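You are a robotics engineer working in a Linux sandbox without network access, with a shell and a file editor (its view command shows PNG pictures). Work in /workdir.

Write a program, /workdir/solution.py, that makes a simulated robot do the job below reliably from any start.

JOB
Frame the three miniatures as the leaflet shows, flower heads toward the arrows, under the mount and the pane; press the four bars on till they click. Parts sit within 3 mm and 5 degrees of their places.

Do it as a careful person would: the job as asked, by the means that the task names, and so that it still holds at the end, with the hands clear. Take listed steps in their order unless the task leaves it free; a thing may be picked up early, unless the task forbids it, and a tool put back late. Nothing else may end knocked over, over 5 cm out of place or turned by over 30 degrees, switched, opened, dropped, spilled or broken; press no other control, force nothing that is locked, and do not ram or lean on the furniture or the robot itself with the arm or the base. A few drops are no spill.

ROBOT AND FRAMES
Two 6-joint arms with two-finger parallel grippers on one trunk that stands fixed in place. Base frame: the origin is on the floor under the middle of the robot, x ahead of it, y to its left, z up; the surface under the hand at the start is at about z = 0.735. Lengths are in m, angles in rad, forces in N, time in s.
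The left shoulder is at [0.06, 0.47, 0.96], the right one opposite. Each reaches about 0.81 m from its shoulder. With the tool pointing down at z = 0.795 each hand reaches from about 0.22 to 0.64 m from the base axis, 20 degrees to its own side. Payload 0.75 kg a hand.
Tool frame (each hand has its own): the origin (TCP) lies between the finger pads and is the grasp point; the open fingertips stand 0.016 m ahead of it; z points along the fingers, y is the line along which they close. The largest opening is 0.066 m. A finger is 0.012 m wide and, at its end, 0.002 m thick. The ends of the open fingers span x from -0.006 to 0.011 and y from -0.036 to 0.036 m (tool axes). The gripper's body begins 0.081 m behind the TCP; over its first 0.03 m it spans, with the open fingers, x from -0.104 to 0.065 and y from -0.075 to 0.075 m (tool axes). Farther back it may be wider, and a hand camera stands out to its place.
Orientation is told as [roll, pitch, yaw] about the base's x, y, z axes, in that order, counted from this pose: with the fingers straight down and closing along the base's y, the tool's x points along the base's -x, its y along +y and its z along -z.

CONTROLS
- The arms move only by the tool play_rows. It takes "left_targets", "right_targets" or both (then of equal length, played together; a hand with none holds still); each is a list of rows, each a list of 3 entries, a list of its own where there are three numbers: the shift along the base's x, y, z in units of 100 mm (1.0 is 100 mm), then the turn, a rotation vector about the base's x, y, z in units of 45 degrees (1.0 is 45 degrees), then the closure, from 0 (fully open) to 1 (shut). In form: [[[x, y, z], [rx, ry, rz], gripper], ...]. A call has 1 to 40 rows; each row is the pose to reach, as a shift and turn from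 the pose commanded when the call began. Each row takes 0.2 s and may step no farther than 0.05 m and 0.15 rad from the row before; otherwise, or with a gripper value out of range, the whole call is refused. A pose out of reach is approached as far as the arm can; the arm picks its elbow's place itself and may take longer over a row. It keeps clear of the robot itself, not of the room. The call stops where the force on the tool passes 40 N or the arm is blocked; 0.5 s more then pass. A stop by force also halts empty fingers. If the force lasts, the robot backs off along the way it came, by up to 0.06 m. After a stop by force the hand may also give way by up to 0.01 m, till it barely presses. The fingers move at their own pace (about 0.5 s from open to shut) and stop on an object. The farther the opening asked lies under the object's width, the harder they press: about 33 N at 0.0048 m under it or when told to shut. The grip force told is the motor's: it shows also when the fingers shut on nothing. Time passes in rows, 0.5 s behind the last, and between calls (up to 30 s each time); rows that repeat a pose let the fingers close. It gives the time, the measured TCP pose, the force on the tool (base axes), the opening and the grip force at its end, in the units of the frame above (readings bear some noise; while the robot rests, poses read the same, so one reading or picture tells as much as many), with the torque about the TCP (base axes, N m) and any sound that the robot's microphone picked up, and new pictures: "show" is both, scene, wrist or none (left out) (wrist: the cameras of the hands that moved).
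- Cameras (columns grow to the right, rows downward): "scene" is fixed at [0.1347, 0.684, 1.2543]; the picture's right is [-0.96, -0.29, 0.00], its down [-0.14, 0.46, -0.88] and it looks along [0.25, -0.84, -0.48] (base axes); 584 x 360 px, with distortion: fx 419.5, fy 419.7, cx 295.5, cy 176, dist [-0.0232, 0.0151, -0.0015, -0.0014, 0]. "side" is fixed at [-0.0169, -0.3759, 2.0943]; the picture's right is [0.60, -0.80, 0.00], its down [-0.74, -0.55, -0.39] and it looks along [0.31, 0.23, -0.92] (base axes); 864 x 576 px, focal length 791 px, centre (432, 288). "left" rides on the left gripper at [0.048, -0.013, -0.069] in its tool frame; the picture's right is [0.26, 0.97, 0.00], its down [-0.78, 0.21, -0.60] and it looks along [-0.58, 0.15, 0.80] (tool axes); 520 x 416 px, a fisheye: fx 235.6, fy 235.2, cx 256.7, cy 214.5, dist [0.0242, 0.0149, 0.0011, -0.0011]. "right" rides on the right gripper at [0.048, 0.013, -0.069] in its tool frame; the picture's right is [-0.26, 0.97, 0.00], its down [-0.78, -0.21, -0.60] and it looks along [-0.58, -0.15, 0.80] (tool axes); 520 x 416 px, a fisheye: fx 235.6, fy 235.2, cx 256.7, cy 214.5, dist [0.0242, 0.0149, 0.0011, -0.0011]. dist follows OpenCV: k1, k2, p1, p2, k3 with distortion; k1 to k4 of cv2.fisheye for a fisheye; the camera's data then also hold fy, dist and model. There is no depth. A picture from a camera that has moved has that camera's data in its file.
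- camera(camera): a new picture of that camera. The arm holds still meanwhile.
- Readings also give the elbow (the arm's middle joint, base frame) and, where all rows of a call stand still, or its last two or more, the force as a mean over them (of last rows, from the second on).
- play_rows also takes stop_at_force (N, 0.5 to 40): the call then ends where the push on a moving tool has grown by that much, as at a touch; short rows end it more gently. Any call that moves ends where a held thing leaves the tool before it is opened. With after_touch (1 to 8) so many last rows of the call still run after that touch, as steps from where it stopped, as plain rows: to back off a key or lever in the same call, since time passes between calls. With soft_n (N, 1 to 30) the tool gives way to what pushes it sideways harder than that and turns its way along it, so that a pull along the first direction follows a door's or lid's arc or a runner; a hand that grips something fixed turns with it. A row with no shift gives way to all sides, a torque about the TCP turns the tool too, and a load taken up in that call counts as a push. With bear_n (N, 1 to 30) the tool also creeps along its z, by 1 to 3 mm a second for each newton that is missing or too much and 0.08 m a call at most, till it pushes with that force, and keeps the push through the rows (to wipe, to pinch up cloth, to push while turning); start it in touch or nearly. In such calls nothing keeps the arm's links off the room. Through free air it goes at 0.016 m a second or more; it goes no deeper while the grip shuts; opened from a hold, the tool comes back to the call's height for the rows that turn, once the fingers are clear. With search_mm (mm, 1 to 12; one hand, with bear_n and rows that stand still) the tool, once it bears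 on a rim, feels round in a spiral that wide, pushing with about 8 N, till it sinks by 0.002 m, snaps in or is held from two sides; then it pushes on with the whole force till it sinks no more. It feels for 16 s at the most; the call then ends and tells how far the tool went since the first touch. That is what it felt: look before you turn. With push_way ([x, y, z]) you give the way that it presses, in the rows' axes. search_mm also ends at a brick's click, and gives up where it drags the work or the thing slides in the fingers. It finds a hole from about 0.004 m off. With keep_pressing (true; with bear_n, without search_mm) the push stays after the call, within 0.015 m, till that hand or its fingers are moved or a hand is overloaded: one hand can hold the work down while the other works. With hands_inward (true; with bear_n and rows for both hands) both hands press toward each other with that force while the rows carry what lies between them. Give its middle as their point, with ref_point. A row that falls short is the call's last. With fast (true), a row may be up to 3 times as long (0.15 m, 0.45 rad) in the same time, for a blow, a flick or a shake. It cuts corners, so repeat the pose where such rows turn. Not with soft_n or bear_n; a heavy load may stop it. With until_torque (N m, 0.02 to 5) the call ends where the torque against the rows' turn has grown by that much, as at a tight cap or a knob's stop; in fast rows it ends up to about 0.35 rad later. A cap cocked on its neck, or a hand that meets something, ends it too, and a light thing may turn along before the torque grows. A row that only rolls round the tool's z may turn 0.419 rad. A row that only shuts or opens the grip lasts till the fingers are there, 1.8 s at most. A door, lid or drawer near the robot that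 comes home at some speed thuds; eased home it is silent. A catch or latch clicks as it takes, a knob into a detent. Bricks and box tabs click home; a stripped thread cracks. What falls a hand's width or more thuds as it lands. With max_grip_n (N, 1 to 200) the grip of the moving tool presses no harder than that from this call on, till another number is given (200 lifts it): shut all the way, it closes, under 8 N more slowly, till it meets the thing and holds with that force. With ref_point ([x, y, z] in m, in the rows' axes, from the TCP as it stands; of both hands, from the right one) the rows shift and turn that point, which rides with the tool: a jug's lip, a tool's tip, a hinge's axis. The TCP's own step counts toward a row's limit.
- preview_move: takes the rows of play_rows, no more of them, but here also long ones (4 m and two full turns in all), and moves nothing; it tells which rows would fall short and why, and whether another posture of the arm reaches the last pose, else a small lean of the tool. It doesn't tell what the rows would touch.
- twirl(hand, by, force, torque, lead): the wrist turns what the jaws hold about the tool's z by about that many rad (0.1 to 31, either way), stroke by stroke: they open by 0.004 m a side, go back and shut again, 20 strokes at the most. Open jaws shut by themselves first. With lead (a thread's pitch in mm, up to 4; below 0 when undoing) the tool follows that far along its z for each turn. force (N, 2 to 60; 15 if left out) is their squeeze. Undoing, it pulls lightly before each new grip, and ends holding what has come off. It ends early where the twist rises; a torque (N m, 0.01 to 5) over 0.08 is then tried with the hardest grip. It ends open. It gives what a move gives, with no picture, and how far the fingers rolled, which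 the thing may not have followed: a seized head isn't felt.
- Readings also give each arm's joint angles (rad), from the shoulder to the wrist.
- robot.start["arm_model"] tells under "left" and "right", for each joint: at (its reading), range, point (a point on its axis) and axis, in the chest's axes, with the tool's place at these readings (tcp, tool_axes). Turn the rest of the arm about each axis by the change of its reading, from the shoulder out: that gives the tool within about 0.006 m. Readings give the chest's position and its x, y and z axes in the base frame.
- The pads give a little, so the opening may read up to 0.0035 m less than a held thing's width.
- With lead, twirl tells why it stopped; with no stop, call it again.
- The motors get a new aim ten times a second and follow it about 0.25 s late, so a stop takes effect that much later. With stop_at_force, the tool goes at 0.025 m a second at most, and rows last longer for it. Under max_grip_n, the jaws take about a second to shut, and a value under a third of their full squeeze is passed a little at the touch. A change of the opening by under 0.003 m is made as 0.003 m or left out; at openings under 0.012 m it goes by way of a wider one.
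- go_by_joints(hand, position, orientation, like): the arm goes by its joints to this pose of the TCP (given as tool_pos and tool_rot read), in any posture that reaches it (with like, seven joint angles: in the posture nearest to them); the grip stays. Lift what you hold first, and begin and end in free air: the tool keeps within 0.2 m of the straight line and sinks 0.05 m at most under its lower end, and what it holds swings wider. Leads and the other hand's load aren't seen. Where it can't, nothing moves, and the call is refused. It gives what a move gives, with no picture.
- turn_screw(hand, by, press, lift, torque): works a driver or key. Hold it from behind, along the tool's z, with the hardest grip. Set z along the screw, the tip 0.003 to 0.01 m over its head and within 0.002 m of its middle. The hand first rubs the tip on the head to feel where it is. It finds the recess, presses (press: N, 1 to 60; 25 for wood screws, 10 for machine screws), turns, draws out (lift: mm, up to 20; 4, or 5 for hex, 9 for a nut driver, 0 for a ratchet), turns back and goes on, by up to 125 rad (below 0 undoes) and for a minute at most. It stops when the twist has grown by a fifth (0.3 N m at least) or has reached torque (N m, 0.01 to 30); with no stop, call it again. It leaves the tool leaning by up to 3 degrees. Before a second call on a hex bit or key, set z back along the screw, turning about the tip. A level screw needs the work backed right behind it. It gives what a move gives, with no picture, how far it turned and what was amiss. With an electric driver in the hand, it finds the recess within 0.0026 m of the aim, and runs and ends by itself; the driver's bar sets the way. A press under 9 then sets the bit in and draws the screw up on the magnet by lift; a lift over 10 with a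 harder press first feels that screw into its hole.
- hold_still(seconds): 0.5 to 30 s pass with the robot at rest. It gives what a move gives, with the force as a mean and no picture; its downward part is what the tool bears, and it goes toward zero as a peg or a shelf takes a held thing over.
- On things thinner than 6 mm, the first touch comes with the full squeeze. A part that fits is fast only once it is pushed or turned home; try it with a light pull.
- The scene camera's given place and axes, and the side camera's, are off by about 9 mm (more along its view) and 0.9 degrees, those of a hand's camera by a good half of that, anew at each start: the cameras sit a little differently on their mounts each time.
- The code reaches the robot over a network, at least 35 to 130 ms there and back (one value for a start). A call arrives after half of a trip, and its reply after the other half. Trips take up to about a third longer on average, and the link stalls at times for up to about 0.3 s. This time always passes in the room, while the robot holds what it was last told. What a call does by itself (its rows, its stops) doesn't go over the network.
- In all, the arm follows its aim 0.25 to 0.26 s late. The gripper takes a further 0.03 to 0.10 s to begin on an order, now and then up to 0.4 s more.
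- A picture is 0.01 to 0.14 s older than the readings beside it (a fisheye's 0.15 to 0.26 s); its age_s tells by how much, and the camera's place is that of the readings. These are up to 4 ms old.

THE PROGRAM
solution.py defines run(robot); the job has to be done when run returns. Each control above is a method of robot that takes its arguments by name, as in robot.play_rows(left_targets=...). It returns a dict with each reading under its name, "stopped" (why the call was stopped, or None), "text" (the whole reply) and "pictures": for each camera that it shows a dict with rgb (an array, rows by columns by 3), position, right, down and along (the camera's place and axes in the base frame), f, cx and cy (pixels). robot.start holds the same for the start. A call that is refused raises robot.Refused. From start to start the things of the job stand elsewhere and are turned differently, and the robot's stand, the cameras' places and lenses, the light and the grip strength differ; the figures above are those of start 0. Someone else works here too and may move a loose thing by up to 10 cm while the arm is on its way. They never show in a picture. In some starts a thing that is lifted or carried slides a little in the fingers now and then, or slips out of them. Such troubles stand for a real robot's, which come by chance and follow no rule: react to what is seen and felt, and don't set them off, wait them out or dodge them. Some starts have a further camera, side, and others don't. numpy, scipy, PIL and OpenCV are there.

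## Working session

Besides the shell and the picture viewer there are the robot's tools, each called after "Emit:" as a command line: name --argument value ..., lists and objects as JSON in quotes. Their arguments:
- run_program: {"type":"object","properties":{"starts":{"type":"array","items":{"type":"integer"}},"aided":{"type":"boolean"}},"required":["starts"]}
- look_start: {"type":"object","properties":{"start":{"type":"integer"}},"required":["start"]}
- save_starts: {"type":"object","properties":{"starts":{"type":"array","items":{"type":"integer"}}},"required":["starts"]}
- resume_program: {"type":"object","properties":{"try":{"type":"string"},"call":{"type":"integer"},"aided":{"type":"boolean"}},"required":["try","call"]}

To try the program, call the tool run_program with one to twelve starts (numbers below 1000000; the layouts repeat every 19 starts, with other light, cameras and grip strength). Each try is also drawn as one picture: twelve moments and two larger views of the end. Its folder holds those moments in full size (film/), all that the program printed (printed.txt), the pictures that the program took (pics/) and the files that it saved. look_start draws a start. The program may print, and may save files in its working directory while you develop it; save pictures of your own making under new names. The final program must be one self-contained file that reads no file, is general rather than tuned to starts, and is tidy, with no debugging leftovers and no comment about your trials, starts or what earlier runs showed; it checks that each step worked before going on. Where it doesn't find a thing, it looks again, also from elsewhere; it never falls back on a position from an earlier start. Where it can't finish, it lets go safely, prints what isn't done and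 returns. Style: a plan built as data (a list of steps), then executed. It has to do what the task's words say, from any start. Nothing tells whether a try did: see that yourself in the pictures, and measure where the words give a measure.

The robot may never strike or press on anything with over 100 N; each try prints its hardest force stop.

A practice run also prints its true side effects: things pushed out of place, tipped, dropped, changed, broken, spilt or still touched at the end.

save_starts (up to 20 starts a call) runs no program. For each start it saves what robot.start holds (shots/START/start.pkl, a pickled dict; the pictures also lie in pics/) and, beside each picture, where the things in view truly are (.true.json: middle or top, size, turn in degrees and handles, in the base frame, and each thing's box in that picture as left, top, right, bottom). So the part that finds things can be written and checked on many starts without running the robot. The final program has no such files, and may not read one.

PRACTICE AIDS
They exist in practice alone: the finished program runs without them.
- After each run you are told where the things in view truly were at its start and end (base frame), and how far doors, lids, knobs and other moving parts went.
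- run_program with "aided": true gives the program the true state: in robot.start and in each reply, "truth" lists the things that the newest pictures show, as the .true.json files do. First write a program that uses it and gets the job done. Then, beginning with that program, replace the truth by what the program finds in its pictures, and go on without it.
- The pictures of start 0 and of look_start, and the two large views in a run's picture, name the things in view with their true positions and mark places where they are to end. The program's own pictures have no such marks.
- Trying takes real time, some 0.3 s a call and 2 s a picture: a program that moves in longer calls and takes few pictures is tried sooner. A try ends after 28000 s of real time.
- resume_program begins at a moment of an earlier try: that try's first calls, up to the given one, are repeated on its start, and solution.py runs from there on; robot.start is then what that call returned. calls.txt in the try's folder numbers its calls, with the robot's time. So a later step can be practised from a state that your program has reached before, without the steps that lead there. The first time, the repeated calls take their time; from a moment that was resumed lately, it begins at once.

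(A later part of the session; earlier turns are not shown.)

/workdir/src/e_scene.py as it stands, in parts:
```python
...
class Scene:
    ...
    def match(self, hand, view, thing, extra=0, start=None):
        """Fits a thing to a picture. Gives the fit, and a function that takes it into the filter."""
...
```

```bash
cd /workdir; cat src/e_scene.py src/f_things.py src/g_move.py
```

```text
# ---------------------------------------------------------------- what is known about the scene

TABLE = 0.735


@dataclass(eq=False)
class Thing:
    """A thing and its pose: in the base frame, or in the frame of the hand or thing that holds it.

    `rest` is its pose when it lies over the base's origin, `slack` how far its height and tilts may differ
    from that, and `turns` the yaws to look for. To be known in a picture, the share `whole` of its edges
    has to be in sight, and the share `sure` of these has to be found.
    """
    name: str
    shape: Shape
    rest: np.ndarray = None
    slack: tuple = (0.3, 0.1, 0.1)
    turns: tuple = (-180, 0)
    whole: float = 0.8
    sure: float = 0.6
    least: float = 3.0
    pose: np.ndarray = None
    holder: object = None
    slot: slice = None

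    def now(self):
        return self.holder.now() @ self.pose if self.holder else self.pose

    def error_rates(self):
        return np.eye(6)

    def lying(self, shift_mm, yaw_deg):
        """The covariance of the pose of the thing, lying about a place and a yaw."""
        height, roll, pitch = self.slack
        return spread([shift_mm, shift_mm, height], [roll, pitch, yaw_deg], inv(pose(axes=self.rest[:3, :3])))

    def recognised(self, view, fit, sides):
        """The thing's pose in the camera if it is what its shape was fitted to, otherwise None."""
        ends = [view.ends(self.shape, fit.pose, axis) for axis in (X_AXIS, Y_AXIS)]
        alike = (sides[:4] > 0.55).sum() >= 3 if self.shape.plain or self.shape.glassy else sides[4] > 0.72
        return fit.pose if alike and np.min(ends) >= 0 else None


class Scene:
    """A Kalman filter over the things' poses and over the errors of the arms' readings."""

    def __init__(self):
        self.doubt = np.zeros((0, 0))
        self.things, self.hands = [], []

    def enrol(self, doubt):
        self.doubt = block_diag(self.doubt, doubt)
        return slice(len(self.doubt) - len(doubt), len(self.doubt))

    def put(self, thing, at, doubt, holder=None):
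        """Sets a thing's pose anew, whatever was known of it before."""
        if thing not in self.things:
            self.things.append(thing)
        thing.pose, thing.holder, thing.slot = at, holder, thing.slot or self.enrol(doubt)
        self.doubt[thing.slot] = self.doubt[:, thing.slot] = 0
        self.loosen(thing, doubt)

    def forget(self, thing):
        self.things = [other for other in self.things if other is not thing]

    def loosen(self, thing, doubt):
        self.doubt[thing.slot, thing.slot] += doubt

    def sight(self, hand, thing):
        """A thing's pose in a hand's camera, and the rates of that pose with the filter's values."""
        rates = np.zeros((6, len(self.doubt)))
        at = thing.now()
        for body, sign in ((thing, 1), (hand, -1)):
            while body:
                rates[:, body.slot] += sign * adjoint(inv(at) @ body.now()) @ body.error_rates()
                body = body.holder
        return inv(hand.camera()) @ at, rates

    def hiders(self, hand, thing):
        into = inv(hand.camera())
        return [(other.shape, into @ other.now()) for other in self.things if other is not thing and not other.shape.glassy]

    def match(self, hand, view, thing, extra=0, start=None):
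        """Fits a thing to a picture. Gives the fit, and a function that takes it into the filter."""
        expected, rates = self.sight(hand, thing)
        doubt = rates @ self.doubt @ rates.T + spread(0.15, 0.1) + extra
        fit = view.fit(thing.shape, expected, doubt, self.hiders(hand, thing), thing.least, start)

        def accept():
            self.loosen(thing, extra)
            gain = self.doubt @ rates.T @ inv(doubt)
            self.doubt -= gain @ (doubt - inv(inv(doubt) + fit.information)) @ gain.T
            self.doubt = (self.doubt + self.doubt.T) / 2
            self.correct(gain @ six_of(inv(expected) @ fit.pose))
        return fit, accept

    def correct(self, change):
        for thing in self.things:
            thing.pose = thing.pose @ motion(change[thing.slot])
        for hand in self.hands:
            hand.errors += change[hand.slot]
            self.doubt[hand.slot, hand.slot][:6, :6] += np.eye(6) * (0.04 * norm(change[hand.slot][:6])) ** 2

    def discover(self, hand, view, thing, low, high):
        """Searches a picture for a thing that lies somewhere on a part of the table. Tells whether it was found."""
        camera, free, fits = hand.camera(), copy.copy(view), []
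        for other in self.things:
            if thing not in (other, other.holder) and not other.shape.plain:
                free.clear = free.clear & ~view.lens.covered(carry(inv(camera) @ other.now(), other.shape.hull), 0)
        yaws = np.arange(*np.array(thing.turns) * DEG, min(8 * DEG, 4.5 * MM / thing.shape.size[0]))
        for at in free.scan(thing.shape, camera, thing.rest, yaws, low, high):
            self.put(thing, at, thing.lying(6, 4))
            fit = self.match(hand, view, thing)[0]
            whole = free.shows(view.project(carry(fit.pose, thing.shape.points))).mean()
            if whole > thing.whole and fit.share > thing.sure:
                fits.append((fit, view.sides(thing.shape, fit.pose, self.hiders(hand, thing))))
        for fit, sides in sorted(fits, key=lambda pair: -pair[0].merit):
            at = thing.recognised(view, fit, sides)
            if at is not None:
                seen = camera @ at
                self.put(thing, flat(*seen[:2, 3], 0, yaw_of(seen)) @ thing.rest, thing.lying(100, 30))
                self.match(hand, view, thing, start=at)[1]()
                return True
        self.forget(thing)
        return False


class Hand:
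    """An arm with its camera, and where its tool truly is.

    The errors of its readings are six joint offsets, a shift of the shoulder, and a small rest
    at the tool that changes as the arm moves.
    """
    REST = spread(0.6, 0.25)
    holder = None

    def __init__(self, robot, scene, side):
        self.robot, self.scene, self.side = robot, scene, side
        self.arm = Arm(robot, side)
        self.chain = self.arm.chain
        self.lens = Lens(robot.start["pictures"][side], self.arm.read)
        self.calibrated = self.lens.calibrate(robot.start["pictures"][side]["rgb"], self.arm.opening)
        self.errors = np.zeros(15)
        self.slot = scene.enrol(block_diag(np.diag((np.r_[20, 8, 8, 30, 35, 55, 3, 3, 3] * 1e-3) ** 2), self.REST))
        self.last_look = self.arm.read
        scene.hands.append(self)

    def now(self):
        tool = self.chain.forward(self.arm.angles + self.errors[:6])[0]
        return pose(self.errors[6:9]) @ tool @ motion(self.errors[9:])

    def camera(self):
        return self.now() @ self.lens.mount

    def error_rates(self):
        tool, rates = self.chain.forward(self.arm.angles + self.errors[:6])
        return np.hstack([np.kron(np.eye(2), tool[:3, :3].T) @ np.hstack([rates, np.eye(6, 3)]), np.eye(6)])

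    def angles_for(self, goal, near=None):
        near = self.arm.angles if near is None else near
        goal = pose(-self.errors[6:9]) @ goal @ inv(motion(self.errors[9:]))
        return self.chain.inverse(goal, near + self.errors[:6]) - self.errors[:6]

    def can_take(self, goal):
        """Whether the tool can stand at this pose with its joints clear of their stops."""
        angles = self.angles_for(goal, self.chain.posture(goal))
        tool = pose(self.errors[6:9]) @ self.chain.forward(angles + self.errors[:6])[0]
        return norm(gap(tool, goal)[:3]) < 5 * MM and self.chain.room(angles) > 0.02 and angles[4] > 0.25

    def picture(self):
        return self.view_of(self.robot.camera(camera=self.side)["pictures"][self.side])

    def view_of(self, picture):
        step = gap(self.last_look, self.arm.read)
        kept = np.exp(-0.01 - norm(step[:3]) / 0.3 - norm(step[3:]) / 1.5)
        rest, doubt = slice(self.slot.stop - 6, self.slot.stop), self.scene.doubt
        self.errors[9:] *= kept
        doubt[rest] *= kept
        doubt[:, rest] *= kept
        doubt[rest, rest] += (1 - kept ** 2) * self.REST
        self.last_look = self.arm.read
        return View(self.lens, picture["rgb"], self.arm.opening)
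# ---------------------------------------------------------------- the things of the job

LEANS = np.arange(-20, 36, 5) * DEG
HALF_TURN = flat(0, 0, 0, np.pi)


class Leaflet(Thing):
    def hues(self, view, at):
        """For each window of the drawing from above, how much it shows of each flower's hue."""
        inks = [view.ink(at @ pose(window), 5 * MM)[1].mean(0) for window in DRAWN_WINDOWS]
        return np.array(inks) @ np.array(list(FLOWER_HUES.values())).T

    def recognised(self, view, fit, sides):
        index, likeness = view.likenesses(self.shape, fit.pose, ())
        drawn = self.shape.outline @ DARK > 0
        found = (likeness[drawn[index]] > 0.7).sum() / drawn.sum()
        return fit.pose if fit.error < 0.3 and sides[2] > 0.85 and found > 0.7 else None


@dataclass(eq=False)
class Part(Thing):
    """A thing that goes into the frame.

    `seats` are its places there, `rim` is how deep it sinks into them, and `proud` how far it then still
    stands above them.
    """
    seats: tuple = ()
    rim: float = 0.0
    proud: float = 0.0

    def holds(self):
        """Where the jaws may close on it: awkwardness, yaw, offset along the jaws, height of the fingertips."""
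        raise NotImplementedError

    def stands(self, board):
        return []

    def grips(self):
        """The tool's poses in the part's frame, and how awkward each is."""
        grips, costs = [], []
        for (cost, yaw, offset, tips), flip, lean in itertools.product(self.holds(), (0, np.pi), LEANS):
            axes = leaning_down(yaw + flip, lean)
            place = carry(flat(0, 0, 0, yaw), [offset, 0, tips + 5 * MM * abs(np.sin(lean))])
            grips.append(pose(place - axes @ FINGERTIPS, axes))
            costs.append(cost + (lean / (20 * DEG if lean > 0 else 10 * DEG)) ** 2)
        return np.array(grips), np.array(costs)

    @property
    def width(self):
        return 2 * self.shape.size[1]

    @property
    def opening(self):
        return min(self.width + 12 * MM, FULL_OPENING)


class Miniature(Part):
    def holds(self):
        return [((offset / 8) ** 2, yaw, offset * MM, 1.2 * MM) for yaw in (0, np.pi / 2) for offset in (-6, -3, 0, 3, 6)]

    def recognised(self, view, fit, sides):
        points, ink = view.ink(fit.pose @ pose(self.shape.size * Z_AXIS), 18 * MM)
        heads = {colour: np.maximum(ink @ hue - 0.6 * norm(ink, axis=1), 0) for colour, hue in FLOWER_HUES.items()}
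        colour = max(heads, key=lambda colour: heads[colour].sum())
        if sides.min() < 0.6 or not self.name.startswith(colour) or heads[colour].mean() < 0.006:
            return None
        u, v, _ = heads[colour] @ points
        return fit.pose @ flat(0, 0, 0, np.round(np.arctan2(-u, v) / (90 * DEG)) * 90 * DEG)


class Sheet(Part):
    def holds(self):
        deep = [(abs(notch) / 40 + (offset / 8) ** 2, 0, (notch + offset) * MM, -3 * MM)
                for notch in (-60, 0, 60) for offset in (-6, -3, 0, 3, 6)]
        return deep + [(12 + abs(notch) / 3, 0, notch * MM, 0) for notch in (-60, 0, 60)]

    def stands(self, board):
        return [(board, stand @ flip) for stand in SHEET_STANDS for flip in (np.eye(4), HALF_TURN)]


class Bar(Part):
    def holds(self):
        farthest = 0.7 * self.shape.size[0] - 12 * MM
        return [((offset / (0.6 * self.shape.size[0])) ** 2, 0, offset, 3 * MM)
                for offset in np.linspace(-farthest, farthest, 7)]

    def recognised(self, view, fit, sides):
        flanked = sides[2:4].min() > 0.25 and sides[2:4].max() > 0.85 and sides[4] > 0.78
        return fit.pose if flanked and min(view.ends(self.shape, fit.pose, X_AXIS)) > 0 else None


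class Kit:
    """Everything that lies on the table."""

    def __init__(self):
        def lying(height):
            return flat(0, 0, TABLE + height * MM)

        def either_way(*seats):
            return tuple(seat @ flip for seat in seats for flip in (np.eye(4), HALF_TURN))

        self.table = Thing("table", table_shape(), lying(0))
        self.frame = Thing("frame", frame_shape(), lying(0), turns=(-150, -30), whole=0.7, sure=0.88)
        self.leaflet = Leaflet("leaflet", leaflet_shape(), lying(1) @ pose(axes=turn(X_AXIS * 75 * DEG)), (1, 1, 0.2),
                               (-105, -75), whole=0.6, sure=0.7)
        self.boards = [Thing(f"{which} board", board_shape(), lying(0), whole=0.7, sure=0.8) for which in ("one", "other")]
        self.miniatures = [Miniature(f"{colour} miniature", miniature_shape(), lying(7), (7, 3, 3), (-135, -45),
                                     whole=0.95, sure=0.85, rim=5.6 * MM) for colour in FLOWER_HUES]
        self.mount = Sheet("mount", mount_shape(), lying(9), (7, 3, 2), sure=0.75,
                           seats=either_way(flat(0, 0, 19.8 * MM)), rim=5.2 * MM)
        self.pane = Sheet("pane", pane_shape(), lying(9), (7, 3, 2), sure=0.5, least=1.0,
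                          seats=either_way(flat(0, 0, 21.8 * MM)), rim=3.2 * MM)
        long_seats = either_way(*(flat(0, v * MM, 25 * MM) for v in (37, -37)))
        short_seats = either_way(*(flat(u * MM, 0, 25 * MM, np.pi / 2) for u in (102, -102)))
        self.long_bars = [Bar(f"{which} long bar", bar_shape(112.4), lying(3), (4, 8, 2), seats=long_seats,
                              rim=6 * MM, proud=1.5 * MM) for which in ("first", "second")]
        self.short_bars = [Bar(f"{which} short bar", bar_shape(26), lying(3), (4, 8, 8), whole=0.9, seats=short_seats,
                               rim=6 * MM, proud=1.5 * MM) for which in ("first", "second")]
        self.parts = [self.mount, *self.miniatures, *self.long_bars, *self.short_bars, self.pane]
        self.things = [self.frame, self.leaflet, *self.boards, *self.parts]
# ---------------------------------------------------------------- paths

def straight_path(hand, goal, step=0.03):
    start, path = hand.now(), [hand.arm.angles]
    way = gap(start, goal)
    count = max(2, int(max(norm(way[:3]) / step, norm(way[3:]) / 0.12)) + 1)
    for k in range(1, count + 1):
        path.append(hand.angles_for(moved(start, way * k / count), path[-1]))
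    return path[1:]


def arching_path(hand, start, goal, angles):
    """Joint angles along an arc round the shoulder, with the hand turning the way its wrist allows."""
    ends = []
    for tool in (start, goal):
        wrist = hand.chain.wrist(tool) - hand.chain.shoulder
        ends.append(np.array([np.hypot(*wrist[:2]), np.arctan2(wrist[1], wrist[0]), wrist[2], heading(tool)]))
    leans = [turn(-Z_AXIS * heading(tool)) @ tool[:3, :3] for tool in (start, goal)]
    lean = turn_of(leans[1] @ leans[0].T)
    way = ends[1] - ends[0]
    spin = wrapped(way[3])
    for way[3] in (spin, spin - np.sign(spin) * 2 * np.pi):
        count = int(max(norm(way[:3] * [1, 0.6, 1]) / 0.04, np.hypot(way[3], norm(lean)) / 0.13)) + 2
        path = [angles]
        for share in np.arange(1, count + 1) / count:
            radius, bearing, height, yaw = ends[0] + share * way
            axes = turn(Z_AXIS * yaw) @ turn(lean * share) @ leans[0]
            wrist = hand.chain.shoulder + [radius * np.cos(bearing), radius * np.sin(bearing), height]
            path.append(hand.angles_for(pose(wrist + hand.chain.hand_length * axes[:, 2], axes), path[-1]))
        if all(hand.chain.room(step) > 0 for step in path[1:]):
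            return path[1:]
    return None
```

```bash
cd /workdir; cat w/old/g_plan_v1.py w/old/h_job_v1.py; cat w/dbg.py w/mk.sh
```

```text
# ---------------------------------------------------------------- choosing hands and grips

LONGEST_REACH = 0.587
LEANS = np.arange(-20, 36, 5) * DEG
HALF_TURN = flat(0, 0, 0, np.pi)


@dataclass(eq=False)
class Part(Thing):
    """A thing that goes into the frame. The jaws close along its v axis."""
    seat: np.ndarray = None
    rim: float = 0.0
    tips: float = 0.0
    offsets: tuple = (0.0,)
    reversible: bool = True
    proud: float = 0.0

    @property
    def width(self):
        return 2 * self.shape.size[1]

    @property
    def opening(self):
        return min(self.width + 12 * MM, FULL_OPENING)

    def seats(self):
        return [self.seat, self.seat @ HALF_TURN][:1 + self.reversible]

    def grips(self):
        """The tool's poses in the part's frame, each with a measure of how awkward it is."""
        for offset, yaw, lean in itertools.product(self.offsets, (0, np.pi), LEANS):
            axes = leaning_down(yaw, lean)
            tips = [offset, 0, self.tips + 5 * MM * abs(np.sin(lean))]
            awkward = (offset / 0.06) ** 2 + (lean / (20 * DEG if lean > 0 else 10 * DEG)) ** 2
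            yield awkward, pose(tips - axes @ FINGERTIPS, axes)


@dataclass
class Leg:
    """One carry of a part: by which hand, in which grip, and to which pose on which thing."""
    cost: float = np.inf
    hand: Hand = None
    grip: np.ndarray = None
    support: Thing = None
    place: np.ndarray = None

    def target(self):
        return self.support.now() @ self.place


def strain(hand, tool):
    reach = norm(hand.chain.wrist(tool) - hand.chain.shoulder)
    return np.inf if reach > LONGEST_REACH else (max(0, reach - 0.52) / 0.03) ** 2


def clearance(points, things):
    gaps = [thing.shape.distance(carry(inv(thing.now()), points)).min() for thing in things]
    return min(gaps + [points[:, 2].min() - TABLE])


def hindrance(tool, opening, things):
    """A cost for how near the gripper comes to the things; endless where it would touch."""
    fingers, body = (carry(tool, points) for points in gripper_points(opening))
    by_fingers, by_body = clearance(fingers + 2 * MM * Z_AXIS, things), clearance(body, things)
    if by_fingers < 0.8 * MM or by_body < 8 * MM:
        return np.inf
    return (max(0, 3 * MM - by_fingers) / MM) ** 2 + (max(0, 20 * MM - by_body) / (6 * MM)) ** 2


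def best_leg(scene, part, source, support, places, bound=np.inf):
    """The easiest way for one hand to carry a part from a pose to one of some places."""
    others = [thing for thing in scene.things if thing is not part]
    options, grips = [], list(part.grips())
    for hand, place in itertools.product(scene.hands, places):
        target = support.now() @ place
        for awkward, grip in grips:
            tools = (source @ grip, target @ grip)
            options.append((awkward + sum(strain(hand, tool) for tool in tools), hand, grip, place, tools))
    best = Leg(bound)
    for cost, hand, grip, place, tools in sorted(options, key=lambda option: option[0]):
        if cost >= best.cost:
            break
        cost += sum(hindrance(tool, part.opening, others) for tool in tools)
        if cost < best.cost and all(hand.can_take(tool) for tool in tools):
            best = Leg(cost, hand, grip, support, place)
    return best if best.hand else Leg()
# ---------------------------------------------------------------- skills

CRUISE = TABLE + 0.085


class Trouble(Exception):
    """A step did not go as meant; it may be tried again."""


def misfit(part, target):
    """How far a part's lower corners lie from a target's: the most sideways, the least and the most in height."""
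    offsets = carry(inv(target) @ part.now(), part.shape.corners) - part.shape.corners
    return np.abs(offsets[:, :2]).max(), offsets[:, 2].min(), offsets[:, 2].max()


class Worker:
    """Looks, moves, picks, lays and presses."""

    def __init__(self, robot):
        self.scene = Scene()
        self.left, self.right = (Hand(robot, self.scene, side) for side in ("left", "right"))

    def look(self, hand):
        """Takes a picture and fits the things near the hand to it. Gives those that were found."""
        view, found = hand.picture(), []
        for thing in self.scene.things:
            if len(thing.shape.points) and norm(thing.now()[:3, 3] - hand.now()[:3, 3]) < 0.3:
                fit, accept = self.scene.match(hand, view, thing)
                if fit.share > 0.45 and fit.found >= 10:
                    accept()
                    found.append(thing)
        return found

    def steer(self, hand, goal, free=True):
        if not hand.arm.follow(straight_path(hand, goal), free):
            raise Trouble(f"the {hand.side} hand was stopped: {hand.arm.reply['stopped']}")

    def travel(self, hand, goal):
        """Goes up, over and down to a pose."""
        start = hand.now()
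        over = [raised(tool, max(0, CRUISE + 0.016 - tool[2, 3])) for tool in (start, goal)]
        path = straight_path(hand, over[0], 0.02) if over[0][2, 3] > start[2, 3] else [hand.arm.angles]
        arch = arching_path(hand, *over, path[-1])
        if arch is None:
            raise Trouble(f"the {hand.side} hand has no way to its goal")
        path += arch + [hand.angles_for(goal, arch[-1])]
        if not hand.arm.follow(path):
            raise Trouble(f"the {hand.side} hand was stopped: {hand.arm.reply['stopped']}")

    def park(self, hand):
        goal = pose((0.3, np.sign(hand.chain.shoulder[1]) * 0.52, 0.92), leaning_down(0))
        if norm(gap(hand.now(), goal)[:3]) > 0.05:
            self.travel(hand, goal)

    def jaws(self, hand, opening):
        hand.arm.closure = 1 - opening / FULL_OPENING
        hand.arm.play([hand.arm.aim])

    def nudge(self, hand, goal, points, free=True):
        """A small move by the joints that promise the least error at some points that ride with the tool.

        A joint that slides comes to rest a little off, the more so after a very short slide.
        """
        tool, rates = hand.now(), hand.error_rates()[:, :6]
        weights = np.array([1, 1, 0.5])
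        rows = np.vstack([weights[:, None] * (tool[:3, :3] @ (rates[:3] + np.cross(rates[3:].T, point).T))
                          for point in points] + [0.08 * tool[:3, :3] @ rates[3:]])
        wanted = np.r_[((carry(goal, points) - carry(tool, points)) * weights).ravel(), 0.08 * gap(tool, goal)[3:]]
        options = []
        for chosen in itertools.product((0, 1), repeat=6):
            if any(chosen):
                step = np.linalg.lstsq(rows * chosen, wanted, rcond=1e-6)[0] * chosen
                slip = np.interp(np.abs(step), [0.001, 0.005], [0.0025, 0.0012]) * chosen
                options.append((norm(wanted - rows @ step) ** 2 + norm(rows * slip) ** 2, step))
        step = min(options, key=lambda option: option[0])[1]
        if not hand.arm.follow([hand.arm.angles + step], free):
            raise Trouble(f"the {hand.side} hand was stopped: {hand.arm.reply['stopped']}")

    def settle(self, hand, goal, points, sideways, upward, tries=8):
        """Nudges the tool until some points that ride with it are within tolerances of their goal."""
        for _ in range(tries):
            off = np.abs(carry(goal, points) - carry(hand.now(), points))
            if off[:, :2].max() < sideways and off[:, 2].max() < upward:
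                return True
            self.nudge(hand, goal, points)
        return False

    def pick(self, part, leg):
        hand = leg.hand

        def over(height):
            return lambda: raised(part.now() @ leg.grip, height)

        top = part.shape.size[2] - part.tips
        self.park(self.left if hand is self.right else self.right)
        hand.arm.closure = 1 - part.opening / FULL_OPENING
        self.travel(hand, over(0.06)())
        self.look(hand)
        self.steer(hand, over(top + 0.014)())
        self.look(hand)
        points = carry(inv(leg.grip), part.shape.corners.clip(-0.05, 0.05))
        self.settle(hand, over(top + 0.004)(), points, 1.0 * MM, 1.5 * MM)
        self.look(hand)
        self.settle(hand, over(0)(), points, 1.0 * MM, 0.7 * MM)
        self.look(hand)
        self.jaws(hand, 0)
        if abs(hand.arm.opening - part.width + 1.5 * MM) > 3.5 * MM:
            raise Trouble(f"the jaws did not close on the {part.name}")
        held = inv(hand.now()) @ part.now()
        across = held[:3, 1] * np.sign(held[1, 1])
        held = pose(axes=turn(np.cross(across, Y_AXIS))) @ held
        held[1, 3] = 0
        self.scene.put(part, held, spread([0.8, 0.3, 0.8], [0.7, 1.0, 0.5]), hand)
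        self.look(hand)
        self.steer(hand, raised(hand.now(), 0.03))
        self.scene.loosen(part, spread([0.3, 0.1, 0.3], [0.3, 0.7, 0.2]))
        self.look(hand)

    def lay(self, part, leg, rim):
        hand = leg.hand

        def over(height):
            return lambda: raised(leg.target(), height) @ inv(part.pose)

        self.travel(hand, over(rim + 0.04)())
        self.look(hand)
        self.steer(hand, over(rim + 0.013)())
        self.look(hand)
        for _ in range(4):
            for _ in range(3):
                self.settle(hand, over(rim + 0.0025)(), carry(part.pose, part.shape.corners), 0.5 * MM, 1.3 * MM)
                self.look(hand)
                if misfit(part, leg.target())[0] < 0.7 * MM:
                    break
            for _ in range(6):
                aside, lowest, highest = misfit(part, leg.target())
                if highest < 1.2 * MM + part.proud:
                    return
                self.nudge(hand, over(max(lowest - 4 * MM, -1 * MM))(), carry(part.pose, part.shape.corners), False)
                self.scene.loosen(part, spread([0.2, 0.1, 0.2], [0.3, 0.5, 0.1]))
                self.scene.loosen(leg.support, spread([0.2, 0.2, 0], [0, 0, 0.1]))
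                self.look(hand)
            if misfit(part, leg.target())[2] < 2 * MM + part.proud:
                return

    def release(self, part, leg):
        hand = leg.hand
        self.jaws(hand, min(part.opening, part.width + 8 * MM))
        self.scene.put(part, inv(leg.support.now()) @ part.now(), spread([0.7, 0.7, 1], [1, 1, 1]), leg.support)
        self.steer(hand, raised(hand.now(), 0.03))
        self.look(hand)
import pickle,time
np.set_printoptions(suppress=True,precision=1,linewidth=220)
def draw(v,items,s=2,gamma=.7):
    im=cv2.resize((255*(v.rgb[...,::-1].clip(0,255)/255)**gamma).astype(np.uint8),None,fx=s,fy=s,interpolation=cv2.INTER_CUBIC)
    for sh,at,hid in items:
        idx,px,n,c,w=v.edges(sh,at,hid)
        if not len(idx): continue
        o,st=v.steps(px,n,c,2,1.0); ok=((np.abs(o)<.7)&(st>0)).any(1)
        for p,k in zip(px,ok): cv2.circle(im,tuple(np.rint(((p+.5)*s-.5)*16).astype(int)),14,(0,255,0) if k else (0,0,255),-1,cv2.LINE_AA,4)
    return im
DBG=dict(n=0,fits=[],view=None,log=[],leg=None,part=None)
_match=Scene.match
def match(self,hand,view,thing,*a,**k):
    fit,acc=_match(self,hand,view,thing,*a,**k); rec=[thing,fit,self.hiders(hand,thing),False,six_of(inv(self.sight(hand,thing)[0])@fit.pose)]; DBG['view']=view
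    DBG['fits'].append(rec)
    def accept(): rec[3]=True; acc()
    return fit,accept
Scene.match=match
_look=Worker.look
def look(self,hand,*a,**k):
    DBG['fits']=[]; DBG['view']=None; r=_look(self,hand,*a,**k); DBG['n']+=1; n=DBG['n']
    s=' '.join('%s%s:%d/%.2f%s'%(t.name.replace(' ','')[:6],'' if ok else '!',f.found,f.share,'' if max(norm(e[:3])*1e3,norm(e[3:])/DEG)<1 else '(%.1fmm,%.1fd)'%(norm(e[:3])*1e3,norm(e[3:])/DEG)) for t,f,h,ok,e in DBG['fits'] if f.found>2)
    print(' L%d t=%.0f %s'%(n,hand.arm.reply['t'],s))
    p,leg=DBG['part'],DBG['leg']
    if p is not None and leg is not None and leg.hand:
        if p.holder is hand: e=six_of(inv(leg.grip)@inv(p.pose)); print('     held',e[:3]*1e3,e[3:]/DEG,end='')
        elif DBG.get('phase')=='pick': e=gap(p.now()@leg.grip,hand.now()); print('     tool',e[:3]*1e3,e[3:]/DEG)
        if DBG.get('phase')!='pick' or p.holder is hand: e=six_of(inv(leg.target())@p.now()); print('     part',e[:3]*1e3,e[3:]/DEG,'F',np.array(hand.arm.reply[hand.side+'_contact_force']),'w %.1f'%(hand.arm.opening*1e3))
    if DBG['view'] is not None: cv2.imwrite('L%03d.jpg'%n,draw(DBG['view'],[(t.shape,f.pose,h) for t,f,h,ok,e in DBG['fits']]))
    return r
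Worker.look=look
def wrap(name):
    f=getattr(Worker,name)
    def g(self,part,leg,*a,**k):
        DBG.update(part=part,leg=leg,phase=name); print('==',name,part.name,leg.hand.side,'cost %.1f'%leg.cost,'grip',leg.grip[:3,3]*1e3,'lean %.0f'%(np.arcsin(leg.grip[2,0])/DEG),'on',leg.support.name); return f(self,part,leg,*a,**k)
    setattr(Worker,name,g)
for nm in('pick','lay','release'): wrap(nm)
_take=Arm.take
def take(self,reply):
    _take(self,reply)
    for l in reply['text'].split('\n'):
        if any(w in l for w in('click','thud','sound','heard','stopped','short','crack')): print('   >>',l[:200])
Arm.take=take
def things_from_truth(w,truth):
    rng=np.random.default_rng(0); o={}
    fd=FRAME_DIMS; longs=[flat(0,s*.037,.025) for s in(1,-1)]; shorts=[flat(s*.102,0,.025,np.pi/2) for s in(1,-1)]
    notches=tuple(m+d*MM for m in(-.06,0,.06) for d in(-6,-3,0,3,6))
    for t in sorted(truth,key=lambda t:('triple' not in t['name'],'board' not in t['name'],'pane' in t['name'])):
        n=t['name']; c=np.array(t['centre']); y=t['yaw']*DEG; z=t['foot_top_z'][0]; f=spread(.1,.1)+spread([0,0,.3],0)
        if 'triple' in n: th=Thing('frame',frame_shape(**fd))
        elif 'board' in n: th=Thing('board'+n.split()[2][0],board_shape())
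        elif 'miniature' in n: k=n.split()[0]; th=Part(k,miniature_shape(),seat=flat(dict(pink=-.06,purple=0,yellow=.06)[k],0,.0138),rim=.0056,tips=.0012,offsets=tuple(np.arange(-6,7,2)*MM),reversible=False)
        elif 'mount' in n: th=Part('mount',mount_shape(),seat=flat(0,0,.0198),rim=.0052,tips=-.003,offsets=notches)
        elif 'pane' in n: th=Part('pane',pane_shape(),1.0,seat=flat(0,0,.0218),rim=.0032,tips=-.003,offsets=notches)
        elif 'long' in n: th=Part('long%d'%len(longs),bar_shape(112.4),seat=longs.pop(0),rim=.006,tips=.003,offsets=tuple(np.arange(-60,61,20)*MM)); z=c[2]-.0065; f=spread([0,0,1],[5,2,0])
        elif 'short' in n: th=Part('short%d'%len(shorts),bar_shape(26),seat=shorts.pop(0),rim=.006,tips=.003,offsets=(-.004,0,.004)); z=c[2]-.0065; f=spread([0,0,1],[5,5,0]); y+=np.pi/2
        else: continue
        w.scene.put(th,flat(c[0],c[1],z,y),f+spread([3,3,0],[0,0,1.5])); o[th.name]=th
    return o
#!/bin/bash
# mk.sh test.py : solution.py = sources + test
cd /workdir; python3 - "$@" <<'P'
import sys,glob,re
s='\n\n\n'.join(open(f).read().strip() for f in sorted(glob.glob('src/[a-y]_*.py'))+sys.argv[1:])+'\n'
open('solution.py','w').write(re.sub(r'\n{4,}','\n\n\n',s))
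P
python3 -c "import ast;ast.parse(open('/workdir/solution.py').read())"
```

```bash
cd /workdir; cat w/dev.py w/d0.py w/f6.py; cat w/x7.py; head -40 w/truth.txt
```

```text
import sys,pickle,glob,time,json; sys.path.insert(0,'/workdir/w')
for f in sorted(glob.glob('/workdir/src/[a-y]_*.py')): exec(compile(open(f).read(),f,'exec'))
np.set_printoptions(suppress=True,precision=2,linewidth=200)
from kin import rmat,Kin,J6
def campose(d): return pose(d['position'],squared_up(np.array([d['right'],d['down'],d['along']]).T))
def draw(v,items,s=2,gamma=.7):
    im=cv2.resize((255*(v.rgb[...,::-1].clip(0,255)/255)**gamma).astype(np.uint8),None,fx=s,fy=s,interpolation=cv2.INTER_CUBIC)
    m=cv2.resize(v.clear.astype(np.uint8),None,fx=s,fy=s,interpolation=cv2.INTER_NEAREST)
    cv2.drawContours(im,cv2.findContours(m,cv2.RETR_LIST,cv2.CHAIN_APPROX_NONE)[0],-1,(255,120,0),1)
    for it in items:
        sh,at=it[:2]; hid=it[2] if len(it)>2 else ()
        idx,px,n,c,w=v.edges(sh,at,hid)
        if not len(idx): continue
        o,st=v.steps(px,n,c,2,1.0); ok=((np.abs(o)<.7)&(st>0)).any(1)
        for p,k in zip(px,ok): cv2.circle(im,tuple(np.rint(((p+.5)*s-.5)*16).astype(int)),16 if s>1.5 else 8,(0,255,0) if k else (0,0,255),-1,cv2.LINE_AA,4)
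    return im
def sheet(ims,out,cols=3):
    ims=list(ims)
    while len(ims)%cols and len(ims)>cols: ims.append(ims[0]*0)
    cv2.imwrite(out,np.vstack([np.hstack(ims[k:k+cols]) for k in range(0,len(ims),cols)]))
def toolpose(r,h): return pose(r[h+'_tool_pos'],rmat(r[h+'_tool_rot']))
def lenses(st):
    o={}
    for h in('left','right'):
        o[h]=Lens(st['pictures'][h],toolpose(st,h)); assert o[h].calibrate(st['pictures'][h]['rgb'],st[h+'_grip_width'])
    return o
exec(open('/workdir/w/dev.py').read())
import re
STARTS=(20,21,22,24,26,30,34,35,38)
def truth_of(S):
    t=open('/workdir/w/truth.txt').read().split('--- ')[1+S%19]; o=[]
    for l in t.split('\n')[1:]:
        m=re.match(r'(.*?)\s+(\[.*?\]) (\[.*?\]) (\S+) (\S+)',l)
        if m and eval(m[2])[2]<1: o.append(dict(name=m[1],centre=eval(m[2]),yaw=float(m[4]),tilt=float(m[5]),foot_top_z=eval(l[l.rindex('['):])))
    return o
class Fake:
    def __init__(s,st): s.start=st
def load(S): return pickle.load(open(f'/workdir/runs/011_start{S}/log.pkl','rb'))
exec(open('/workdir/w/d0.py').read())
KEY=dict(frame='triple',leaflet='leaflet',board='board',mount='mount',pane='pane',long='long',short='short',pink='pink',purple='purple',yellow='yellow')
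def err(th,at,T):
    k=next(v for k,v in KEY.items() if k in th.name); c=at[:3,3] if k!='leaflet' else at[:3,3]+[.062,0,0]
    t=min((t for t in T if k in t['name'] and (k=='board' or 'board' not in t['name'])),key=lambda t:norm(c[:2]-t['centre'][:2]))
    y=yaw_of(at)/DEG-t['yaw']-90*(k=='short'); m=360 if k in('triple','pink','purple','yellow') else 180
    return (c[:2]-t['centre'][:2])*1e3,(y+m/2)%m-m/2
nm=lambda th: ''.join(w[:(1 if w in('first','second','one','other') else 5)] for w in th.name.split()[:2] if w!='miniature')
for S in [int(a) for a in sys.argv[1:]] or STARTS:
    st,log=load(S); T=truth_of(S); sc=Scene(); H={s:Hand(Fake(st),sc,s) for s in('left','right')}; K=Kit(); L=K.things; t0=time.time(); s='== %d'%S; hs=[]
    for i in (4,0,3,1,2,5,7,6,8,9):
        side,rep,pic=log[i]; h=H[side]; h.arm.take(rep); v=h.view_of(pic); s+=' |%d'%i
        for th in list(sc.things):
            fit,acc=sc.match(h,v,th)
            if fit.share>.55 and fit.found>=10: acc()
            elif fit.found>=10: s+=' !%s:%.2f'%(nm(th),fit.share)
        c=h.camera()[:3,3]; miss=set()
        for th in L:
            kind=th.name.split(' ',1)[-1] if 'mini' not in th.name else th.name
            if i>7 or (th is not K.frame and K.frame not in sc.things) or th in sc.things or kind in miss: continue
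            if sc.discover(h,v,th,np.array([.18 if th is not K.leaflet else K.frame.now()[0,3],c[1]-.35]),np.array([.8,c[1]+.35])): e=err(th,th.now(),T); s+=' %s%s'%('' if norm(e[0])<45 and abs(e[1])<8 else 'FALSE-',nm(th))
            else: miss.add(kind)
    e0=err(L[0],L[0].now(),T)[0]
    print(s,'  %.0fs'%(time.time()-t0),*(('%s(%.0f,%.0f,%.1f z%.0f)'%(nm(th),*err(th,th.now(),T)[0]-e0,err(th,th.now(),T)[1],(th.now()[2,3]-TABLE)*1e3) if norm(err(th,th.now(),T)[0]-e0)>7 else '') if th in sc.things else 'NO-'+nm(th) for th in L))
import pickle,re
def run(robot):
    w=Worker(robot); log=[]; f=[t for t in robot.start['truth'] if 'triple' in t['name']]
    if f: fx,fy=f[0]['centre'][:2]
    else: fx,fy=.45,0
    def shot(h,x,y,z,lean):
        w.travel(h,pose((x,y,z),leaning_down(0,lean*DEG))); log.append((h.side,{k:v for k,v in h.arm.reply.items() if k!='pictures'},robot.camera(camera=h.side)['pictures'][h.side]))
    w.park(w.right)
    for h,s in((w.left,1),(w.right,-1)):
        for x,y,z,l in((.3,.08,.98,0),(.43,.08,.97,-20),(.43,.36,.97,-20),(.3,.36,.98,0)): shot(h,x,s*(y+(.05 if s<0 and y>.2 else 0)),z,l)
        if s<0: shot(h,max(fx-.03,.4),fy-.05,.98,-55); shot(h,fx+.04,fy-.13,.86,-40)
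        w.park(h)
    pickle.dump((robot.start,log),open('log.pkl','wb'))
    if abs(fx-.404)<.001:
      h=w.left; w.jaws(h,.03); out=[]
      for x in(.235,.23,.225,.22,.215):
        rows=[]
        for p in((.33,.28,.9),(x,.28,.9),(x,.28,.755)):
            d=gap(h.arm.aim,pose(p,leaning_down(-np.pi/2))); rows.append([list(d[:3]*10),list(d[3:]/(45*DEG)),h.arm.closure])
        print('PROBE',x,robot.preview_move(left_targets=rows)['text'][:120])
--- 0
triple picture frame         [0.453, -0.128, 0.751] [0.225, 0.095, 0.031] -82.0 0 [0.735, 0.766] 
pink cosmos miniature        [0.368, 0.078, 0.749] [0.042, 0.042, 0.006] -83.0 0 [0.746, 0.752] 
purple agapanthus miniature  [0.348, 0.237, 0.749] [0.042, 0.042, 0.006] -83.0 0 [0.746, 0.752] 
yellow daisy miniature       [0.358, 0.157, 0.749] [0.042, 0.042, 0.006] -83.0 0 [0.746, 0.752] 
green window mount           [0.442, 0.168, 0.75] [0.19, 0.06, 0.002] -83.0 0 [0.749, 0.751] 
clear pane                   [0.532, 0.179, 0.75] [0.19, 0.06, 0.002] -83.0 0 [0.749, 0.751] 
long frame bar               [0.557, -0.261, 0.746] [0.225, 0.021, 0.013] -92.0 2 [0.735, 0.757] 
long frame bar               [0.454, -0.428, 0.747] [0.225, 0.021, 0.013] -97.0 0 [0.741, 0.754] 
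short frame bar              [0.684, -0.451, 0.741] [0.021, 0.052, 0.013] -102.0 0 [0.735, 0.748] 
short frame bar              [0.338, -0.13, 0.741] [0.021, 0.052, 0.013] 25.0 0 [0.735, 0.748] 
board for frame bars         [0.429, -0.425, 0.738] [0.28, 0.25, 0.006] -97.0 0 [0.735, 0.741] 
leaflet                      [0.672, -0.135, 0.882] [0.42, 0.121, 0.295] -90.0 0 [0.735, 1.03] 
board for pictures           [0.442, 0.168, 0.742] [0.28, 0.25, 0.014] -83.0 0 [0.735, 0.749] 
--- 1
triple picture frame         [0.404, -0.03, 0.751] [0.225, 0.095, 0.031] -85.0 0 [0.735, 0.766] 
pink cosmos miniature        [0.327, 0.173, 0.749] [0.042, 0.042, 0.006] -83.0 0 [0.746, 0.752] 
purple agapanthus miniature  [0.308, 0.331, 0.749] [0.042, 0.042, 0.006] -83.0 0 [0.746, 0.752] 
yellow daisy miniature       [0.318, 0.252, 0.749] [0.042, 0.042, 0.006] -83.0 0 [0.746, 0.752] 
green window mount           [0.402, 0.262, 0.75] [0.19, 0.06, 0.002] -83.0 0 [0.749, 0.751] 
clear pane                   [0.491, 0.272, 0.75] [0.19, 0.06, 0.002] -83.0 0 [0.749, 0.751] 
long frame bar               [0.496, -0.154, 0.746] [0.225, 0.021, 0.013] 89.0 2 [0.735, 0.757] 
long frame bar               [0.4, -0.317, 0.747] [0.225, 0.021, 0.013] -96.0 0 [0.741, 0.754] 
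short frame bar              [0.293, -0.298, 0.747] [0.021, 0.052, 0.013] 72.0 0 [0.741, 0.754] 
short frame bar              [0.277, -0.182, 0.747] [0.021, 0.052, 0.013] -142.0 0 [0.741, 0.754] 
board for frame bars         [0.375, -0.314, 0.738] [0.28, 0.25, 0.006] -96.0 0 [0.735, 0.741] 
board for pictures           [0.402, 0.262, 0.742] [0.28, 0.25, 0.014] -83.0 0 [0.735, 0.749] 
leaflet                      [0.622, -0.035, 0.882] [0.42, 0.121, 0.295] -90.0 0 [0.735, 1.03] 
--- 2
triple picture frame         [0.416, -0.122, 0.751] [0.225, 0.095, 0.031] -86.0 0 [0.735, 0.766] 
pink cosmos miniature        [0.306, 0.08, 0.749] [0.042, 0.042, 0.006] -89.0 0 [0.746, 0.752] 
purple agapanthus miniature  [0.302, 0.24, 0.749] [0.042, 0.042, 0.006] -89.0 0 [0.746, 0.752] 
yellow daisy miniature       [0.304, 0.16, 0.749] [0.042, 0.042, 0.006] -89.0 0 [0.746, 0.752] 
green window mount           [0.389, 0.162, 0.75] [0.19, 0.06, 0.002] -89.0 0 [0.749, 0.751] 
clear pane                   [0.479, 0.164, 0.75] [0.19, 0.06, 0.002] -89.0 0 [0.749, 0.751] 
long frame bar               [0.553, -0.5, 0.746] [0.225, 0.021, 0.013] -129.0 3 [0.735, 0.757] 
long frame bar               [0.425, -0.438, 0.747] [0.225, 0.021, 0.013] -93.0 0 [0.741, 0.754] 
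short frame bar              [0.289, -0.076, 0.741] [0.021, 0.052, 0.013] -170.0 0 [0.735, 0.748] 
short frame bar              [0.323, -0.3, 0.747] [0.021, 0.052, 0.013] 102.0 0 [0.741, 0.754] 
board for frame bars         [0.4, -0.437, 0.738] [0.28, 0.25, 0.006] -93.0 0 [0.735, 0.741] 
```

View /workdir/start0/pics/000_scene.png

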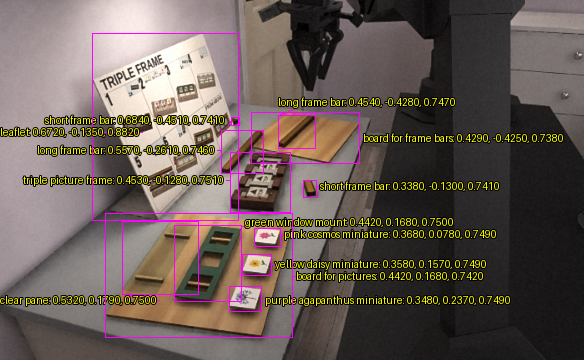

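View /workdir/start0/pics/000_side.png

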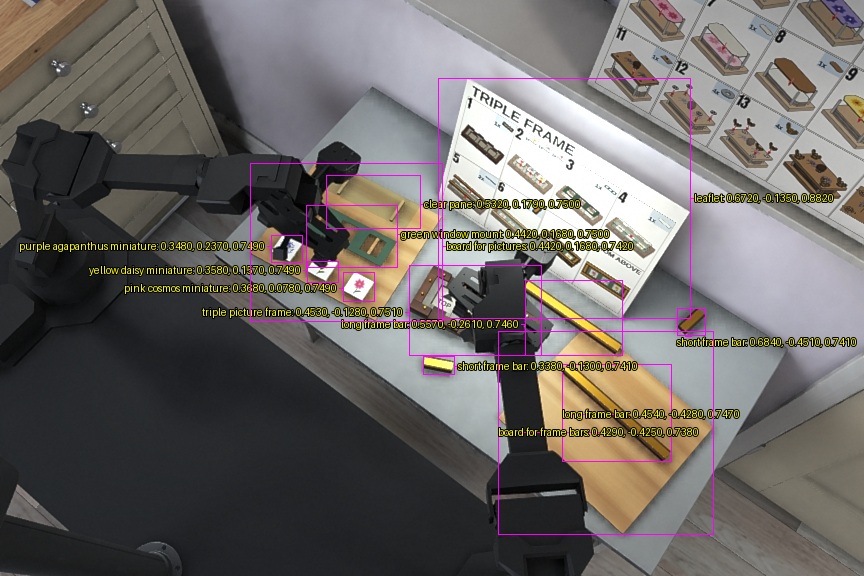

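```bash
cd /workdir; python3 - <<'P'
import re
t=open('w/truth.txt').read().split('--- ')[1:]
for b in t:
    L=b.split('\n'); s=L[0]+': '
    for l in L[1:]:
        m=re.match(r'(.*?)\s+(\[.*?\]) (\[.*?\]) (\S+) (\S+)',l)
        if not m: continue
        c=eval(m[2]); n=m[1]
        k={'triple':'F','pink':'pk','purple':'pu','yellow':'ye','green':'M','clear':'P','long':'L','short':'S','leaflet':'lf'}.get(n.split()[0],'bp' if 'pictures' in n else 'bb' if 'board' in n else n)
        if k in('pk','pu','ye','P','bp'): 
            s+='%s(%d,%d) '%(k,c[0]*1e3,c[1]*1e3); continue
        s+='%s(%d,%d,%d%s) '%(k,c[0]*1e3,c[1]*1e3,float(m[4]),'' if m[5]=='0' else ' t'+m[5])
    print(s)
P
```

```text
0: F(453,-128,-82) pk(368,78) pu(348,237) ye(358,157) M(442,168,-83) P(532,179) L(557,-261,-92 t2) L(454,-428,-97) S(684,-451,-102) S(338,-130,25) bb(429,-425,-97) lf(672,-135,-90) bp(442,168) 
1: F(404,-30,-85) pk(327,173) pu(308,331) ye(318,252) M(402,262,-83) P(491,272) L(496,-154,89 t2) L(400,-317,-96) S(293,-298,72) S(277,-182,-142) bb(375,-314,-96) bp(402,262) lf(622,-35,-90) 
2: F(416,-122,-86) pk(306,80) pu(302,240) ye(304,160) M(389,162,-89) P(479,164) L(553,-500,-129 t3) L(425,-438,-93) S(289,-76,-170) S(323,-300,102) bb(400,-437,-93) lf(616,-132,-91) bp(389,162) lf(624,-365,-90) 
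3: F(520,-135,-90) pk(403,57) pu(392,217) ye(397,137) M(482,143,-86) P(572,149) L(573,-420,-89) L(513,-420,-89) S(613,-191,80) S(408,-98,149) bp(482,143) bb(489,-421,-89) lf(722,-135,-90) 
4: F(496,-25,-92) pk(370,168) pu(362,328) ye(366,248) M(451,252,-87) P(541,257) L(543,-378,-93) L(477,-330,-87) S(330,-137,35) S(395,-92,141) bp(451,252) bb(452,-331,-87) lf(666,-45,-88) 
5: F(412,-73,-91) pk(310,134) pu(322,293) ye(316,213) M(401,207,-94) P(491,200) L(244,-378,89) L(425,-370,-90) S(532,-370,-172 t18) S(364,-287,-81) bb(400,-370,-90) bp(401,207) lf(615,-81,-89) lf(624,-315,-90) 
6: F(501,-76,-96) pk(428,127) pu(416,287) ye(422,207) M(507,213,-86) P(597,219) L(604,-431,-127) L(508,-378,-92) S(403,-395,-131) S(604,-156,101) bb(483,-378,-92) lf(722,-85,-90) bp(507,213) 
7: F(473,77,-95) pk(380,283) pu(366,442) ye(373,363) M(458,370,-85) P(547,377) L(617,-180,-179 t2) L(475,-220,-90) S(307,-222,113 t8) S(324,22,156) bp(458,370) lf(672,65,-90) bb(450,-220,-90) 
8: F(395,66,-88) pk(308,275) pu(293,435) ye(301,355) M(385,363,-85) P(475,371) L(248,-218,92) L(425,-220,-90) S(480,-104,-123) S(498,-198,100) bp(385,363) lf(622,65,-90) bb(400,-220,-90) 
9: F(344,55,-98) pk(253,272) pu(253,432) ye(253,352) M(338,352,-90) P(428,352) L(422,-224,-86) L(362,-228,-86) S(461,45,67) S(225,-227,125) lf(570,58,-90) bp(338,352) bb(337,-230,-86) lf(574,-165,-90) 
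10: F(361,64,-94) pk(230,281) pu(247,440) ye(239,360) M(323,352,-96) P(413,342) L(519,-287,-63 t3) L(373,-238,-88) S(459,14,-16) S(322,-175,-33) lf(559,83,-90) bp(323,352) bb(349,-239,-88) 
11: F(491,-130,-107) pk(425,75) pu(422,235) ye(424,155) M(509,156,-89) P(599,158) L(540,-487,90) L(503,-422,-93) S(442,-491,-137) S(360,-315,-126) bp(509,156) bb(478,-421,-93) lf(716,-110,-90) 
12: F(445,-88,-82) pk(331,122) pu(323,281) ye(327,201) M(412,206,-87) P(501,210) L(535,-439,-172 t2) L(395,-396,-92) S(292,-54,-27) S(321,-448,-47) bp(412,206) lf(622,-85,-90) bb(370,-395,-92) lf(624,-315,-90) 
13: F(464,-32,-88) pk(378,164) pu(353,322) ye(365,243) M(449,256,-81) P(538,270) L(558,-257,-87) L(471,-307,-89) S(305,-121,-96) S(280,-268,21) bb(446,-307,-89) lf(672,-35,-90) bp(449,256) 
14: F(470,65,-90) pk(366,282) pu(374,442) ye(370,362) M(455,358,-93) P(545,353) L(303,-261,-78 t6) L(475,-220,-90) S(356,108,73) S(338,17,-135) bp(455,358) bb(450,-220,-90) lf(672,65,-90) 
15: F(405,17,-76) pk(283,234) pu(291,394) ye(287,314) M(372,310,-93) P(462,305) L(253,-257,-74 t6) L(425,-264,-90) S(235,38,-165) S(502,-359,-95) bp(372,310) lf(609,-8,-90) bb(400,-264,-90) 
16: F(588,-30,-89) pk(457,164) pu(453,324) ye(455,244) M(540,246,-88) P(630,249) L(421,-139,79 t17) L(575,-320,-90) S(389,-287,78) S(390,-375,-118) bp(540,246) bb(550,-320,-90) lf(766,-18,-90) 
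17: F(434,-127,-98) pk(317,76) pu(306,236) ye(312,156) M(396,161,-86) P(486,167) L(484,-416,-93) L(425,-412,-93) S(594,-455,-163) S(289,-90,135) bp(396,161) lf(614,-131,-89) bb(400,-411,-93) lf(624,-365,-90) 
18: F(484,25,-88) pk(334,225) pu(338,385) ye(336,305) M(421,303,-91) P(511,301) L(577,-309,-53 t4) L(462,-248,-89) S(341,51,168) S(397,-349,85) bb(437,-249,-89) lf(662,19,-91) bp(421,303) 
19: F(453,-128,-82) pk(368,78) pu(348,237) ye(358,157) M(442,168,-83) P(532,179) L(557,-261,-92 t2) L(454,-428,-97) S(684,-451,-102) S(338,-130,25) lf(672,-135,-90) bb(429,-425,-97) bp(442,168) lf(674,-365,-90) 
```

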